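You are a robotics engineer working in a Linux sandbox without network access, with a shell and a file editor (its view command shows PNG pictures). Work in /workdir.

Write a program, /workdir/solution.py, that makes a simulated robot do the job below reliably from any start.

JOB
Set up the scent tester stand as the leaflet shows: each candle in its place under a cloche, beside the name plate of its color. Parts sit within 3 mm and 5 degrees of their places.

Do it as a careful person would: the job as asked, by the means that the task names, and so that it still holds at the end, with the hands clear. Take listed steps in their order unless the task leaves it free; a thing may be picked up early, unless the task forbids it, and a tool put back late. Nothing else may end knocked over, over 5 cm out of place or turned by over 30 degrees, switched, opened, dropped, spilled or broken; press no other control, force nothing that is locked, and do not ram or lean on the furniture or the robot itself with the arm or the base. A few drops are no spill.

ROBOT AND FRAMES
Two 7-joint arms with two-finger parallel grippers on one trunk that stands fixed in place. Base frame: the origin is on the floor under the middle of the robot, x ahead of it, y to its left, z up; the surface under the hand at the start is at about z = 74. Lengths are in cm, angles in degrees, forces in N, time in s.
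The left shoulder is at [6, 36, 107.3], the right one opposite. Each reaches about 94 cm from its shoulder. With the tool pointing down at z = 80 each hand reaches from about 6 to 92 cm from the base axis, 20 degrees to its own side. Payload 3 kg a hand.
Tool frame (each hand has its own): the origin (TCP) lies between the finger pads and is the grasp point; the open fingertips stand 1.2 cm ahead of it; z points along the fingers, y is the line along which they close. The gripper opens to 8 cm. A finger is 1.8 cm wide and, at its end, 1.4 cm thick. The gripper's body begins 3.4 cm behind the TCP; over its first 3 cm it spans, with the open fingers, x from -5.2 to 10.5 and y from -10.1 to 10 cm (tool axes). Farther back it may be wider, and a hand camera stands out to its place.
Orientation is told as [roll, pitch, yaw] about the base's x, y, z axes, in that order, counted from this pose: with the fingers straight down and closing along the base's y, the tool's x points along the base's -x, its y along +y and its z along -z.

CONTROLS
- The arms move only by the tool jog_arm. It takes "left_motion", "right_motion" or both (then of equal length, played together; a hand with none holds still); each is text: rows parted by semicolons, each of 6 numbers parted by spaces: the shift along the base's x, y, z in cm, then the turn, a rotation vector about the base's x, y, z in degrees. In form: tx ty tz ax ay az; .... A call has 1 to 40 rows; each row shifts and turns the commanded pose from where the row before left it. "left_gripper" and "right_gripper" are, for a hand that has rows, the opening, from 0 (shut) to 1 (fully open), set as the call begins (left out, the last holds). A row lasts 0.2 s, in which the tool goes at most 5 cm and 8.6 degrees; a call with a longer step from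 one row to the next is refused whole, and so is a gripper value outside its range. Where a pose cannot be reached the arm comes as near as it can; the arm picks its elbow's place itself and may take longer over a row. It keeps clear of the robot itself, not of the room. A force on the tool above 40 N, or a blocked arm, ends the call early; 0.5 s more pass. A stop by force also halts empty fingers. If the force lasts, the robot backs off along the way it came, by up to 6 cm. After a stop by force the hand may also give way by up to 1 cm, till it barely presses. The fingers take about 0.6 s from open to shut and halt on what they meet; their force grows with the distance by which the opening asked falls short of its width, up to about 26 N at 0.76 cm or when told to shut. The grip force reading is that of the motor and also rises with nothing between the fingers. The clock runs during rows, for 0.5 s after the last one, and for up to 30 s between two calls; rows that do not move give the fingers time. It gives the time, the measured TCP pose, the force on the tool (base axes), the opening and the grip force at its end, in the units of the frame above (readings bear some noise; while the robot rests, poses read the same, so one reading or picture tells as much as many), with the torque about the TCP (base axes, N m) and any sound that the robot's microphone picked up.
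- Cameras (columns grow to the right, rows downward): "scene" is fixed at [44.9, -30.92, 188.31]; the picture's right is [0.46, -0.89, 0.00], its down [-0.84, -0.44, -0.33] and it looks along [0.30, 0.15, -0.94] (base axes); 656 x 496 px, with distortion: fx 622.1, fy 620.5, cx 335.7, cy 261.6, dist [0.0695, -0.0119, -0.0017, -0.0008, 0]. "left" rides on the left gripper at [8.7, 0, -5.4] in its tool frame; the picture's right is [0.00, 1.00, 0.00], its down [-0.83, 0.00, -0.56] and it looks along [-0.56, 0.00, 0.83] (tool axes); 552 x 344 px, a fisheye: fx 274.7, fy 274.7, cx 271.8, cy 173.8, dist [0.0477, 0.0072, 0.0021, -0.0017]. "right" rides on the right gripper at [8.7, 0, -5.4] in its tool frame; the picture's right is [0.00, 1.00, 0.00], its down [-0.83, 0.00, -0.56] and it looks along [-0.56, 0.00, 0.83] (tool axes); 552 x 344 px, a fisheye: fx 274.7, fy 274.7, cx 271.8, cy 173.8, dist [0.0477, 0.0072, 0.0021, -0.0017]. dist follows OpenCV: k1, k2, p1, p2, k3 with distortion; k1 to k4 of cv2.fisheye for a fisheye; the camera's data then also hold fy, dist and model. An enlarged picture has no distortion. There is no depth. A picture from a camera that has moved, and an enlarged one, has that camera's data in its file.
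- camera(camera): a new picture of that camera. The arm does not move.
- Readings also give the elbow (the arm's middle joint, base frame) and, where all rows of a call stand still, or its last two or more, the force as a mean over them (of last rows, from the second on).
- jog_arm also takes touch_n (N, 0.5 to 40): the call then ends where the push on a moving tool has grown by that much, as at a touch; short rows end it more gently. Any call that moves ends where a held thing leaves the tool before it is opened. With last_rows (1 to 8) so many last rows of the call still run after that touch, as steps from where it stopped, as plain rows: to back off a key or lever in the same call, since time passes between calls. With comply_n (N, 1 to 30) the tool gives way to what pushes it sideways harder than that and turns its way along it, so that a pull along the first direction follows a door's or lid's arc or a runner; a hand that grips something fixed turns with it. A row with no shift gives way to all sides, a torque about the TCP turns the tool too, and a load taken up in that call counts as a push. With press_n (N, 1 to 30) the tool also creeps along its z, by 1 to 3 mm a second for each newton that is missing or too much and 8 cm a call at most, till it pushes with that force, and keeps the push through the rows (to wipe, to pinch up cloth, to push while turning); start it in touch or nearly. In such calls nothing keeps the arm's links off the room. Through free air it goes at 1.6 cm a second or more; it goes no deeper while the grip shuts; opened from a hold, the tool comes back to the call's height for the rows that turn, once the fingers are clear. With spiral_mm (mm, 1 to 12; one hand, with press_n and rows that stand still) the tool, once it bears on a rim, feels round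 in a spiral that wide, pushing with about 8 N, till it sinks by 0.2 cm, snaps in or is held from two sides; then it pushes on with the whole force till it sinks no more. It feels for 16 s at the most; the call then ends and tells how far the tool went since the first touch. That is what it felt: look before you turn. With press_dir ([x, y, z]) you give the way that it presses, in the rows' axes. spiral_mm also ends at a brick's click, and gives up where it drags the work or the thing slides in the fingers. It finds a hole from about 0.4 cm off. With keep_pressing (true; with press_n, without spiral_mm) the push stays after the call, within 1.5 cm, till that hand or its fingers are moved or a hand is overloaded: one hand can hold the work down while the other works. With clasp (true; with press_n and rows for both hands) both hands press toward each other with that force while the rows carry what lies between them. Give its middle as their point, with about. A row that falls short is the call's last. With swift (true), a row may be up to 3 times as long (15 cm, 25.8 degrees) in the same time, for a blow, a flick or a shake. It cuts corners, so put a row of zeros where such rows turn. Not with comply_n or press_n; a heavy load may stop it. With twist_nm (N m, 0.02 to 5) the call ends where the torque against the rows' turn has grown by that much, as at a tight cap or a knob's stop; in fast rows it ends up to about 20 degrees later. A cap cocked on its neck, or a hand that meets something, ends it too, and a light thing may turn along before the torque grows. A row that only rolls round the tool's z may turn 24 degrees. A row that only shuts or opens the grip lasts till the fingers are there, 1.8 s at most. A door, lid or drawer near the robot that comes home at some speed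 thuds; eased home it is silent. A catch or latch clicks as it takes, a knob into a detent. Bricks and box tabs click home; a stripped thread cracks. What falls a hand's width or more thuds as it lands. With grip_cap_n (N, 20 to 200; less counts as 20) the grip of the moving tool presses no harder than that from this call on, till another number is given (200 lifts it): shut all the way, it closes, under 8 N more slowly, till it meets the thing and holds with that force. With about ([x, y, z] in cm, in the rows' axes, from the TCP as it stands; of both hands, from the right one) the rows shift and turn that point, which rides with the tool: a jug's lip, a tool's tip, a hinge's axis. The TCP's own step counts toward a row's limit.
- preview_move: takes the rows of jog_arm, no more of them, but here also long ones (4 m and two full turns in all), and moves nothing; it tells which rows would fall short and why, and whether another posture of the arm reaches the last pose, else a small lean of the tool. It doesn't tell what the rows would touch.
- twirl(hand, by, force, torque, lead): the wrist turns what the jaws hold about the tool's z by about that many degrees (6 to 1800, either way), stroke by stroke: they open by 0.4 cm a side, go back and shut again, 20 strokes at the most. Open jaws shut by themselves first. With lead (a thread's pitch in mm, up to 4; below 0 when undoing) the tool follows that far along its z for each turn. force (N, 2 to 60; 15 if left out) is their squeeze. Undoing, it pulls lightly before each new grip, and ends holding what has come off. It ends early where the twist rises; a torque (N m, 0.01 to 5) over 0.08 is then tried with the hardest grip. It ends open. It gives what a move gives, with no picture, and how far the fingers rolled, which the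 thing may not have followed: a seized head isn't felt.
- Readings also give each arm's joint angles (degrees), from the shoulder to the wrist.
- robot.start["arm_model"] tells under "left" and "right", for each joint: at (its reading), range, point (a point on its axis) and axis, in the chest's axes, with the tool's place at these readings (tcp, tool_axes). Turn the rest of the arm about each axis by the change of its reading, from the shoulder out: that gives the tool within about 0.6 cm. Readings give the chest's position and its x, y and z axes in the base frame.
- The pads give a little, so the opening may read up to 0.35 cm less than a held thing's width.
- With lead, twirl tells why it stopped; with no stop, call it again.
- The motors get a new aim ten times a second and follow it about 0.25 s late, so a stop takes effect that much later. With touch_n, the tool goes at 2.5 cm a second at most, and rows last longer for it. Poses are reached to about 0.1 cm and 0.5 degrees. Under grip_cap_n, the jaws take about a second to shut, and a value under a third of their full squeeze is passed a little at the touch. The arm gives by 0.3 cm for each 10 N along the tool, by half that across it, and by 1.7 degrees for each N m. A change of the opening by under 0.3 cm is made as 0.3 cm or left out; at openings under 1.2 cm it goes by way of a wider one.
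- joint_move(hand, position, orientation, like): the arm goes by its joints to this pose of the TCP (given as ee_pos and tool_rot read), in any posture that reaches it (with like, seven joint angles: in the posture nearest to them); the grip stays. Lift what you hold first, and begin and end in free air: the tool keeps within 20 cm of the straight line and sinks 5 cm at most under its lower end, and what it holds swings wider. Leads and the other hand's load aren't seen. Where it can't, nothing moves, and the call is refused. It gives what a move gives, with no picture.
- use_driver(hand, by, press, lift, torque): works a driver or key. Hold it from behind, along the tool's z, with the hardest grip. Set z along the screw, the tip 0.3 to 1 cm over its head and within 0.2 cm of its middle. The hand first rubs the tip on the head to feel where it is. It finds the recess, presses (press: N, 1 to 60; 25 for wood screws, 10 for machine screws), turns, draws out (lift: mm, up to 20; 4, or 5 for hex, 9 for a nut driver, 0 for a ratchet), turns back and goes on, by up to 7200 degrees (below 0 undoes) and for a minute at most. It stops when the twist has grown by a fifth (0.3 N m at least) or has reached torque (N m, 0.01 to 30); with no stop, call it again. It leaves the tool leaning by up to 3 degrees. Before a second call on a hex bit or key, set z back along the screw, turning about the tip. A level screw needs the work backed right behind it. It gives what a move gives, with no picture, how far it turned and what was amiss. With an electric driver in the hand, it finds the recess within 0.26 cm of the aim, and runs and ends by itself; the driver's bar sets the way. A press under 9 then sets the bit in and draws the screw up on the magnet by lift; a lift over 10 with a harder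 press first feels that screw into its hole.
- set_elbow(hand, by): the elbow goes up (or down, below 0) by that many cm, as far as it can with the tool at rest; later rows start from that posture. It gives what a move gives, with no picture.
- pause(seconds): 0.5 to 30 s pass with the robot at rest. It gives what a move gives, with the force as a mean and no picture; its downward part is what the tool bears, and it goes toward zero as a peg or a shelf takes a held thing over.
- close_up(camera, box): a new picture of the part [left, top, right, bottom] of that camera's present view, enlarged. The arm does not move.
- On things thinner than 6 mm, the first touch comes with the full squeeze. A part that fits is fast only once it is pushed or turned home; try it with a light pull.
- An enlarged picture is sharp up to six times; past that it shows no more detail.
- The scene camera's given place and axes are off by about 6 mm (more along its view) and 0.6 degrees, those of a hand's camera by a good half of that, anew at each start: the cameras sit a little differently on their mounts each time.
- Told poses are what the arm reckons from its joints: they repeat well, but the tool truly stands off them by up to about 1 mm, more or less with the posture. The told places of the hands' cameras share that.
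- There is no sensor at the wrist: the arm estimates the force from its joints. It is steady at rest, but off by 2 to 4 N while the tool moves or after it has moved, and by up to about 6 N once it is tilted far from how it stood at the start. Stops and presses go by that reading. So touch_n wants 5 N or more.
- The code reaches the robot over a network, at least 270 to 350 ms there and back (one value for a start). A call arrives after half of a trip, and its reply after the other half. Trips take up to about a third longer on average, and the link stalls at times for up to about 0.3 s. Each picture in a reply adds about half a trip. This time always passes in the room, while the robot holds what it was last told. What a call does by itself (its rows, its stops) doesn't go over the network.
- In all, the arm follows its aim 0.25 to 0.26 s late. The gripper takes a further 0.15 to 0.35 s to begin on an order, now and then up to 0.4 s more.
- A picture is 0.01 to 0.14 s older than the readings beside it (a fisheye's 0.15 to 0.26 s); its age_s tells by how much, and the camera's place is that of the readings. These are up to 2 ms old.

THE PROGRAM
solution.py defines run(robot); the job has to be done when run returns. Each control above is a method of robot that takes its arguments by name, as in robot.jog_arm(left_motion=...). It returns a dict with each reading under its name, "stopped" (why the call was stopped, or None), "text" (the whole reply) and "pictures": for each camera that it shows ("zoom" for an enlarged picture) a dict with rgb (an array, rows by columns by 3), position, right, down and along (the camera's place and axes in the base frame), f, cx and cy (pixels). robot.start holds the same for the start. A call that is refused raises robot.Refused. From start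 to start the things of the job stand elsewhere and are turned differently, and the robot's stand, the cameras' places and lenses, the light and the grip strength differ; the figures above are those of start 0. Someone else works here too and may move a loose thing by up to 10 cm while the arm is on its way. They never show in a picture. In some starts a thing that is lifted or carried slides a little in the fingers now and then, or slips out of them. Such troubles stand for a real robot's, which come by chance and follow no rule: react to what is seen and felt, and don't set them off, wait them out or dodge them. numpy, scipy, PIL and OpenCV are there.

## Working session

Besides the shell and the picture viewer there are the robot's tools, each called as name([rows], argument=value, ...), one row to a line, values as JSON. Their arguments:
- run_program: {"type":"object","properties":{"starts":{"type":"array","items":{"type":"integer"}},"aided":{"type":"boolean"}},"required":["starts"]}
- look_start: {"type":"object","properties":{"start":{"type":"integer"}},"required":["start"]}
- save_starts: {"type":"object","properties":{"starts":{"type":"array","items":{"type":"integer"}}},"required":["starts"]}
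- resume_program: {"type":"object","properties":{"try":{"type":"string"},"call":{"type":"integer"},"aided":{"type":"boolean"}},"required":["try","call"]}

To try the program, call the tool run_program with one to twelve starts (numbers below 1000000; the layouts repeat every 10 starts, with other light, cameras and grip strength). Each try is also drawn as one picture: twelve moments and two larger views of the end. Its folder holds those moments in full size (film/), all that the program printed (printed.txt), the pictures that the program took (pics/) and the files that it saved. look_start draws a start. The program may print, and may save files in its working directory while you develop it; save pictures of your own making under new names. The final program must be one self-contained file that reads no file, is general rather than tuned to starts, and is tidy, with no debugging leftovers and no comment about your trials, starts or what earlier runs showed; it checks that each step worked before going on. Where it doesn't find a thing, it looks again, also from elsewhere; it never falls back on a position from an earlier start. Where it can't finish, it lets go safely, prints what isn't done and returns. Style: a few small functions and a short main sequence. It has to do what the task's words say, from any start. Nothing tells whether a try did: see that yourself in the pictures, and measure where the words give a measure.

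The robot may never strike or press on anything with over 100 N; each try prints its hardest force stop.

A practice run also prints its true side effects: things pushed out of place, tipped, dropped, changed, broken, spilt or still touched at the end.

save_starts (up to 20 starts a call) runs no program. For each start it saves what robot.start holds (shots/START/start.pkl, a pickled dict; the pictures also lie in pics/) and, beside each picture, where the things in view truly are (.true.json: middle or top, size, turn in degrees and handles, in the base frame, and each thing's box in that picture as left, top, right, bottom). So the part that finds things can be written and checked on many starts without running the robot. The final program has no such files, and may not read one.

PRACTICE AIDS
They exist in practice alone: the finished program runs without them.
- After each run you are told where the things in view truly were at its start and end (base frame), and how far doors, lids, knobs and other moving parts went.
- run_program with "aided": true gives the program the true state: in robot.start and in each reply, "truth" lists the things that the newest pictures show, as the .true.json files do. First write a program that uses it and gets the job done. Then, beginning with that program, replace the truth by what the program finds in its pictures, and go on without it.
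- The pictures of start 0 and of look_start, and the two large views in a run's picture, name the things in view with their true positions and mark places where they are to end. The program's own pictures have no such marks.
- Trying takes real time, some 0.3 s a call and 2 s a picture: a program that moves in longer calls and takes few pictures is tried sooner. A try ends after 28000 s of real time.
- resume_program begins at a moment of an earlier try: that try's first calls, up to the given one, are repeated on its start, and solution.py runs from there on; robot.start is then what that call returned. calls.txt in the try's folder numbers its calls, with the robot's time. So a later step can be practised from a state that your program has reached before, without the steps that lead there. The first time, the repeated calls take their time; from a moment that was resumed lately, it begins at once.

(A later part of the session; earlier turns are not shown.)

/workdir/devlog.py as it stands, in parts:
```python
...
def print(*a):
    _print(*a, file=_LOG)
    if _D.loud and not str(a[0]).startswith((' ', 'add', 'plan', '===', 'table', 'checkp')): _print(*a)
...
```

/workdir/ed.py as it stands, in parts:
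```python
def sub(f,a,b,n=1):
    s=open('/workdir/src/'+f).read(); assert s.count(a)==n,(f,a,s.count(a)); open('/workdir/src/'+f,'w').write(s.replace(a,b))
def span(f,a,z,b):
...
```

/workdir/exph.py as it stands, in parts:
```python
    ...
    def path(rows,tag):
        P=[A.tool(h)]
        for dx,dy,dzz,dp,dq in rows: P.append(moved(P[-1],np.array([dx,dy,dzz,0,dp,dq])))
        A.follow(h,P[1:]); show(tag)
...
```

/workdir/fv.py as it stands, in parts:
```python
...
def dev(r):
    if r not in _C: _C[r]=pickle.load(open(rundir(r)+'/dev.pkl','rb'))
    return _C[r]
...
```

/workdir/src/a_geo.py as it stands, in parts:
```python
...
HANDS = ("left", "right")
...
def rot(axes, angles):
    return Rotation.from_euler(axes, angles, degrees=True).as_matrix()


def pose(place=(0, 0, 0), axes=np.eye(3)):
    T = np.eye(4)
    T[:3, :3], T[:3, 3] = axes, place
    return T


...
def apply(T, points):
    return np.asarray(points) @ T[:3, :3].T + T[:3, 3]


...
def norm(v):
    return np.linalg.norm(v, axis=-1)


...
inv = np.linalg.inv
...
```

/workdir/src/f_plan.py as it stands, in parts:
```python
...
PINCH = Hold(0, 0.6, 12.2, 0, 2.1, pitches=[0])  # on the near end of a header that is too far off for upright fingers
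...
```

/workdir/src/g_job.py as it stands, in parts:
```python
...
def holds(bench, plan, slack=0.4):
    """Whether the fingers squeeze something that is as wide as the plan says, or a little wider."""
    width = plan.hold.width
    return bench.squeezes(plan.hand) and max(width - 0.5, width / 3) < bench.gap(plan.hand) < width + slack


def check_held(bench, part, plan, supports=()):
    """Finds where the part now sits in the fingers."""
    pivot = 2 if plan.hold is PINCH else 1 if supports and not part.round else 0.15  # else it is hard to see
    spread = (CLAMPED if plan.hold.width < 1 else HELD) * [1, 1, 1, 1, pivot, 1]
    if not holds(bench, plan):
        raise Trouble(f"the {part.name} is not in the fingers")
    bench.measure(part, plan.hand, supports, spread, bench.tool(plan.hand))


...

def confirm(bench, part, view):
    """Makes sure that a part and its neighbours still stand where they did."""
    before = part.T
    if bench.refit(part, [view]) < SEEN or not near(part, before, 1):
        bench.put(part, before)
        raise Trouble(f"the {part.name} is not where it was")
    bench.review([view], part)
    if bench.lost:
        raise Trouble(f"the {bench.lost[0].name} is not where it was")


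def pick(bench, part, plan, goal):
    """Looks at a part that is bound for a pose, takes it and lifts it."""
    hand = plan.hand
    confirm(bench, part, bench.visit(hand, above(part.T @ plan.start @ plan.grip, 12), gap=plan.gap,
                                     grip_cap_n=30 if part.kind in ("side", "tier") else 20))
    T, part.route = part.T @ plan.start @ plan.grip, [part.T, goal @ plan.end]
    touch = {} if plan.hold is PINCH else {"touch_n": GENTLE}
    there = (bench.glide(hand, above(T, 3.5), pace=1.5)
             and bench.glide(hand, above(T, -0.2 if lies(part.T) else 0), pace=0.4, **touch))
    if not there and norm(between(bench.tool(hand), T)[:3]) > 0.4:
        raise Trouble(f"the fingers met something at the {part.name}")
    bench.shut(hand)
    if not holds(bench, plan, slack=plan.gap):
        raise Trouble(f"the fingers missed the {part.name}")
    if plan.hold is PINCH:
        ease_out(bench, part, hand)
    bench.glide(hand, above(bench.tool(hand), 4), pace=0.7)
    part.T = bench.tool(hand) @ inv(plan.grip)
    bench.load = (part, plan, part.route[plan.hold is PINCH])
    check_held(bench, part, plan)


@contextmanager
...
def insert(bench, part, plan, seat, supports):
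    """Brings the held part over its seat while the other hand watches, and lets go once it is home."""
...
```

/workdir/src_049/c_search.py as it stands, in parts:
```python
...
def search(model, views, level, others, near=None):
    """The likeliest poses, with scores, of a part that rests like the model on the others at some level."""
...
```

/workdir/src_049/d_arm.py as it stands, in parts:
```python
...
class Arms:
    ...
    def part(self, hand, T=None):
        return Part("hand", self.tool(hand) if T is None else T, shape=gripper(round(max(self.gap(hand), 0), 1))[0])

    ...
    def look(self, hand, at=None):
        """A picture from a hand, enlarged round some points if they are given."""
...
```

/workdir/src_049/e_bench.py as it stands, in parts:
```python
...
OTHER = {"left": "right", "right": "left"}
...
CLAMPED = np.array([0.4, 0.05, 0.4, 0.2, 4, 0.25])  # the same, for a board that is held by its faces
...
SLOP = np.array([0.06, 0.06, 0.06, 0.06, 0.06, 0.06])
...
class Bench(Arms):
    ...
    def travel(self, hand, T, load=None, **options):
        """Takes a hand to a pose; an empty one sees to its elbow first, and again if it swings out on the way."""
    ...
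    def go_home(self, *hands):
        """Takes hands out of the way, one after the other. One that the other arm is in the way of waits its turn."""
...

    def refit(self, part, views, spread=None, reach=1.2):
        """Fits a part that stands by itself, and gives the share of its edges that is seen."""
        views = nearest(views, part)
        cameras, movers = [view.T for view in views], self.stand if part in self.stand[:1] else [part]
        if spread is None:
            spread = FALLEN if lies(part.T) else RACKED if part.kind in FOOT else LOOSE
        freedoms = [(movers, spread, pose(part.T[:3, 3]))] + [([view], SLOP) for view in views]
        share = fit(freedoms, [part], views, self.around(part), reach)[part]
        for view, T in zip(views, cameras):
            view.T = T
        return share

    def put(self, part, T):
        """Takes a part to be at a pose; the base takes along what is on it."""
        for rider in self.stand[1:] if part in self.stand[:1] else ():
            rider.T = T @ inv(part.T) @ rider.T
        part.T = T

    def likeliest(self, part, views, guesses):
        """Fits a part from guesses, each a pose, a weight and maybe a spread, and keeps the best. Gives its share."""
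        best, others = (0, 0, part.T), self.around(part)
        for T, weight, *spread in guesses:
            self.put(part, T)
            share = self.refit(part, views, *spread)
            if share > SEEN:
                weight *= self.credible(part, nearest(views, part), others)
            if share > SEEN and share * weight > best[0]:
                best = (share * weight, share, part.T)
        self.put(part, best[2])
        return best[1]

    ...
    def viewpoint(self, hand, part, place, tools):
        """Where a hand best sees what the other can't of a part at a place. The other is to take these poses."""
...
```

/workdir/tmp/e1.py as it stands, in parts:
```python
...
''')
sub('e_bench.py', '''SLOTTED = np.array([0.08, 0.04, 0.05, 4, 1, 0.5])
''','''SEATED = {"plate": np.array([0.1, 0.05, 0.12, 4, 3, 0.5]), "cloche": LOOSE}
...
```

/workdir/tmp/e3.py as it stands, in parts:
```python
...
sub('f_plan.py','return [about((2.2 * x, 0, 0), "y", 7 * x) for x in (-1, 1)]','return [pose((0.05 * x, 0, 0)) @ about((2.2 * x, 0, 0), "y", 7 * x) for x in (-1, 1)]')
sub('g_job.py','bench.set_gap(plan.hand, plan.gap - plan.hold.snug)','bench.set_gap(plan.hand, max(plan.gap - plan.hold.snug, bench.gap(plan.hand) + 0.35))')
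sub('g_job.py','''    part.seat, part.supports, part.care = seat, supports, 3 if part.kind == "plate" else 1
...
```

```bash
cd /workdir && python - <<'E'
import sys; sys.path.insert(0,'/workdir')
from ed import *
sub('g_job.py','''    pivot = 2 if plan.hold is PINCH else 1 if supports and not part.round else 0.15  # else it is hard to see
''','''    pivot = 1 if supports and not part.round else 0.15  # the hand's own camera can hardly tell it
''')
sub('g_job.py','def confirm(bench','''def find_droop(bench, header, hand):
    """Finds, with the other hand's help, how far the header has turned between the pads."""
    tool = bench.tool(hand)
    bench.travel(OTHER[hand], bench.viewpoint(OTHER[hand], header, header.T, [tool]), gap=8)
    guesses = [(tool @ pose(axes=rot("y", angle)) @ inv(tool) @ header.T, 1, CLAMPED, tool) for angle in range(-28, 15, 6)]
    bench.likeliest(header, [bench.look(each) for each in HANDS], guesses)
    bench.go_home(OTHER[hand])


def confirm(bench''')
sub('g_job.py','''    bench.load = (part, plan, part.route[plan.hold is PINCH])
''','''    bench.load = (part, plan, part.route[plan.hold is PINCH])
    if plan.hold is PINCH and holds(bench, plan):
        find_droop(bench, part, hand)
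''')
sub('e_bench.py','def refit(self, part, views, spread=None, reach=1.2):','def refit(self, part, views, spread=None, pivot=None, reach=1.2):')
sub('e_bench.py','''        freedoms = [(movers, spread, pose(part.T[:3, 3]))] + [([view], SLOP) for view in views]
''','''        pivot = pose(part.T[:3, 3]) if pivot is None else pivot
        freedoms = [(movers, spread, pivot)] + [([view], SLOP) for view in views]
''')
sub('e_bench.py','''"""Fits a part from guesses, each a pose, a weight and maybe a spread, and keeps the best. Gives its share."""''','''"""Fits a part from guesses, each a pose, a weight and maybe a freedom, and keeps the best. Gives its share."""''')
sub('e_bench.py','''        for T, weight, *spread in guesses:
            self.put(part, T)
            share = self.refit(part, views, *spread)''','''        for T, weight, *freedom in guesses:
            self.put(part, T)
            share = self.refit(part, views, *freedom)''')
E
cat > t38.py <<'E'
import glob,re,sys,numpy as np,collections
S=collections.defaultdict(list)
for d in sorted(sum((glob.glob(f'runs/{r}_*') for r in sys.argv[1:]),[])):
    for l in open(d+'/log.txt'):
        l=re.sub(' +',' ',l).replace('[ ','[').replace(' ]',']')
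        m=re.search(r'look (.*?) off \[(.*?)\] sh (\S+)(?: dT=\[(.*?)\])?',l)
        if m: S[m[1].split()[-1]].append((float(m[3]),d[-3:],np.array(m[2].split(),float)[:3],m[4] and np.array(m[4].split(),float)))
for k,v in S.items():
    print(k,len(v),'shares',[(x[0],x[1]) for x in sorted(v,key=lambda x:x[0])[:6]],'median',np.median([x[0] for x in v]))
for x in S['cloche']: print(x[1],x[0],x[2],x[3], end=' | ')
E
python t38.py 047 048 049; grep -h "END worst" runs/04[489]*/log.txt | grep -v "^END worst \[([0-9]*[1-9][0-9]*\.[0-9]*," | cut -c10-90
```

```text
plate 92 shares [(0.66, '257'), (0.71, '257'), (0.71, '257'), (0.71, '257'), (0.71, '257'), (0.72, '257')] median 0.78
candle 48 shares [(0.66, '257'), (0.67, '257'), (0.68, '290'), (0.69, '282'), (0.69, '288'), (0.7, '285')] median 0.745
cloche 44 shares [(0.29, '257'), (0.36, '288'), (0.64, '257'), (0.65, '257'), (0.66, '257'), (0.66, '257')] median 0.7
257 0.7 [-0.01  0.06  0.06] [0.16 0.07 0.11] | 257 0.65 [-0.04  0.05  0.06] [6.87 0.04 4.93] | 257 0.66 [0.06 0.09 0.06] [0.11 0.05 0.13] | 257 0.29 [ 0.53 -0.17 -0.12] [-7.   -0.38 -4.86] | 257 0.7 [0.02 0.07 0.05] [0.14 0.06 0.1 ] | 257 0.66 [-0.04  0.05  0.06] [6.85 0.04 4.93] | 257 0.64 [0.06 0.09 0.05] [0.09 0.05 0.11] | 257 0.7 [0.14 0.03 0.08] [0.07 0.06 0.06] | 282 0.69 [ 0.02  0.05 -0.04] [0.08 0.04 0.01] | 282 0.78 [ 0.02 -0.1  -0.03] [0.01 0.03 0.01] | 282 0.71 [-0.03  0.1   0.05] [0.03 0.02 0.07] | 282 0.67 [-0.01  0.1   0.04] [ 0.08 -0.02  0.1 ] | 283 0.72 [0.   0.12 0.01] [-0.03 -0.03  0.05] | 283 0.74 [ 0.01 -0.01 -0.05] [-6.74  0.01 -4.78] | 283 0.7 [0.15 0.09 0.04] [-0.04 -0.02  0.07] | 283 0.7 [ 0.04 -0.02  0.01] [-0.02 -0.04  0.08] | 287 0.74 [-0.02  0.08 -0.02] [ 0.01  0.06 -0.01] | 287 0.74 [-0.21 -0.12 -0.02] [ 0.06 -0.01 -0.01] | 287 0.71 [0.05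 0.09 0.06] [ 6.81 -0.04  4.84] | 287 0.68 [ 0.01 -0.01  0.04] [-0.01 -0.03  0.05] | 288 0.69 [-0.14  0.1  -0.04] [-0.04 -0.1  -0.08] | 288 0.69 [-0.02  0.14  0.03] [ 0.01 -0.1  -0.  ] | 288 0.36 [ 0.01 -0.21  0.36] [ 6.36 -0.3   5.1 ] | 288 0.68 [-0.2   0.03  0.01] [ 0.03 -0.13  0.01] | 289 0.73 [-0.08  0.07 -0.03] [ 0.01 -0.06  0.03] | 289 0.74 [ 0.    0.06 -0.03] [-0.03 -0.08  0.05] | 289 0.68 [0.05 0.06 0.06] [ 6.75 -0.06  4.89] | 289 0.73 [0.15 0.06 0.05] [ 0.02 -0.07  0.08] | 290 0.71 [-0.02  0.1   0.03] [-6.66  0.19 -4.79] | 290 0.75 [ 0.05  0.05 -0.04] [ 0.05  0.05 -0.02] | 290 0.66 [0.07 0.08 0.07] [0.02 0.05 0.04] | 290 0.67 [-0.01  0.07  0.07] [-0.03  0.    0.07] | 291 0.73 [-0.06  0.05 -0.05] [ 0.05 -0.05 -0.06] | 291 0.78 [-0.12  0.08 -0.05] [ 0.02  0.04 -0.04] | 291 0.71 [-0.11 -0.02  0.01] [ 0.01 -0.   -0.02] | 291 0.67 [-0.04 -0.    0.02] [6.66 0.05 4.78] | 292 0.74 [-0.06  0.11 -0.04] [-0.01 -0.07  0.01] | 292 0.72 [ 0.04  0.04 -0.01] [0.01 0.   0.02] | 292 0.73 [-0.03 -0.01  0.  ] [-0.03 -0.07  0.05] | 292 0.71 [0.07 0.08 0.  ] [6.8  0.03 4.85] | 293 0.73 [ 0.12  0.02 -0.01] [ 0.05  0.   -0.04] | 293 0.73 [ 0.1   0.13 -0.01] [-6.66  0.04 -4.84] | 293 0.7 [-0.06  0.09  0.03] [ 0.03  0.05 -0.01] | 293 0.68 [0.1  0.11 0.03] [0.01 0.   0.02] |  [(0.16, 'tier', 0), (0.16, 'cloche', 0), (0.14, 'green tester', 0)] 15 tilt 0
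 [(0.21, 'cloche', 0), (0.2, 'green tester', 0), (0.14, 'tier', 0)] 15 tilt 0
 [(0.14, 'purple tester', 0), (0.14, 'cloche', 0), (0.13, 'yellow tester', 0)] 15
 [(0.22, 'cloche', 0), (0.13, 'green tester', 0), (0.12, 'stepped', 0)] 15 tilt 0
 [(0.2, 'yellow name', 0), (0.2, 'header', 0), (0.15, 'cloche', 0)] 15 tilt 0
 [(0.22, 'pink tester', 0), (0.18, 'tier', 0), (0.17, 'cloche', 0)] 15 tilt 0
 [(0.18, 'header', 0), (0.17, 'cloche', 0), (0.16, 'purple tester', 0)] 15 tilt 0
 [(0.22, 'cloche', 0), (0.15, 'green tester', 0), (0.14, 'pink tester', 0)] 15 ti
 [(0.31, 'green name', 7), (0.21, 'green tester', 0), (0.14, 'tier', 0)] 15 tilt 
 [(0.22, 'purple name', 0), (0.19, 'yellow name', 0), (0.18, 'cloche', 0)] 13 til
 [(0.11, 'cloche', 0), (0.1, 'stepped', 0), (0.1, 'stepped', 0)] 13 tilt 0
 [(0.36, 'cloche', 0), (0.2, 'header', 0), (0.14, 'cloche', 0)] 13 tilt 0
 [(0.21, 'cloche', 0), (0.16, 'cloche', 0), (0.12, 'stepped', 0)] 13 tilt 0
 [(0.19, 'cloche', 0), (0.14, 'cloche', 0), (0.13, 'tier', 0)] 13 tilt 0
 [(0.21, 'cloche', 0), (0.16, 'yellow name', 0), (0.16, 'cloche', 0)] 13 tilt 0
 [(0.15, 'cloche', 0), (0.12, 'stepped', 0), (0.11, 'header', 0)] 13 tilt 0
 [(0.17, 'cloche', 0), (0.16, 'cloche', 0), (0.15, 'cloche', 0)] 13 tilt 0
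```

```bash
cd /workdir && cat > t39.py <<'E'
from fv import *
import re
rows=[]
for d in sorted(sum((glob.glob(f'runs/{r}_*') for r in sys.argv[1:]),[])):
    r=d[5:]; prev=None; F=dev(r)['fits']
    for l in open(d+'/log.txt'):
        l=re.sub(' +',' ',l).replace('[ ','[').replace(' ]',']')
        m=re.search(r'f(\d+) measure cloche at \[(.*?)\] moved \[(.*?)\] sh \S+ \S+ \S+ gap (\S+)(?: dT=\[(.*?)\])?',l)
        if not m: continue
        f=F[int(m[1])]; C,tier=f['after'][0],f['after'][2]; e=apply(inv(tier),C[:3,3]); e[0]-=8.3*np.sign(e[0]); e[2]-=1.2
        dT=np.array(m[5].split(),float) if m[5] else None
        true=apply(C,[0,0,3.25])-dT if dT is not None and norm(dT)<1 else None
        if float(m[4])>2 and prev:
            mv=(true-prev[1]) if true is not None and prev[1] is not None else None
            rows.append((r[-3:],prev[0],e,mv,np.degrees(np.arccos(prev[2][2,2]))))
        prev=(e,true,C)
a=np.array([[norm(x[1][:2]),norm(x[2][:2])] for x in rows]); print(len(rows),'est before/after pct50,90,max',np.percentile(a,[50,90,100],axis=0).round(2).T)
print('mean before',np.mean([x[1] for x in rows],0),'after',np.mean([x[2] for x in rows],0))
mv=np.array([norm(x[3][:2]) for x in rows if x[3] is not None]); print('true move',np.percentile(mv,[50,90,100]).round(2),len(mv))
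for x in rows:
    if norm(x[2][:2])>.17 or (x[3] is not None and norm(x[3][:2])>.13): print(x[0],x[1].round(2),x[2].round(2),x[3] if x[3] is None else x[3].round(2),round(x[4],1))
E
python t39.py 044 049
```

```text
77 est before/after pct50,90,max [[0.09 0.13 0.16]
 [0.11 0.14 0.2 ]]
mean before [-0.025  0.038 -0.08 ] after [-0.041  0.072  0.015]
true move [0.01 0.1  0.32] 58
257 [ 0.    0.07 -0.  ] [-0.07  0.11  0.06] [ 0.1 -0.1 -0.1] 0.3
259 [-0.15  0.03 -0.23] [-0.18  0.05  0.02] [ 0.01  0.   -0.1 ] 0.7
260 [-0.12  0.   -0.34] [-0.17  0.06  0.01] [ 0.  -0.1 -0.1] 1.3
283 [ 0.08  0.04 -0.05] [0.1  0.09 0.04] [ 0.1  -0.1  -0.09] 0.6
288 [ 0.05  0.03 -0.06] [-0.19  0.05 -0.01] [ 0.1  0.3 -0.1] 1.1
291 [-0.06 -0.01 -0.03] [-0.14  0.11  0.02] [ 0.1  -0.   -0.09] 0.3
293 [0.04 0.09 0.04] [-0.01  0.11 -0.03] [ 0.1 -0.1 -0.1] 1.5
```

```bash
cd /workdir && ls && cp -r src src_061 && wc -l src/*.py
```

```text
build.py
devlog.py
dv.py
ed.py
ev.py
exp.py
exp2.py
exph.py
exph_mixed.py
fv.py
hl.sh
lg.py
lg.sh
mk.sh
mo.py
mock.py
mv.py
pics
runs
shots
solution.py
src
src_031
src_033
src_035
src_036
src_038
src_044
src_047
src_048
src_049
st.py
start0
stat.py
t1.py
t10.py
t11.py
t12.py
t13.py
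t14.py
t15.py
t16.py
t17.py
t18.py
t19.py
t2.py
t20.py
t21.py
t22.py
t23.py
t24.py
t25.py
t26.py
t27.py
t28.py
t29.py
t3.py
t30.py
t31.py
t32.py
t33.py
t34.py
t35.py
t36.py
t37.py
t38.py
t39.py
t4.py
t5.py
t6.py
t7.py
t8.py
t9.py
tmp
vt.py
x1.py
x2.py
x3.py
x4.py
xh.py
xr.py
  259 src/a_geo.py
  129 src/b_fit.py
  148 src/c_search.py
  161 src/d_arm.py
  328 src/e_bench.py
  167 src/f_plan.py
  426 src/g_job.py
 1618 total
```

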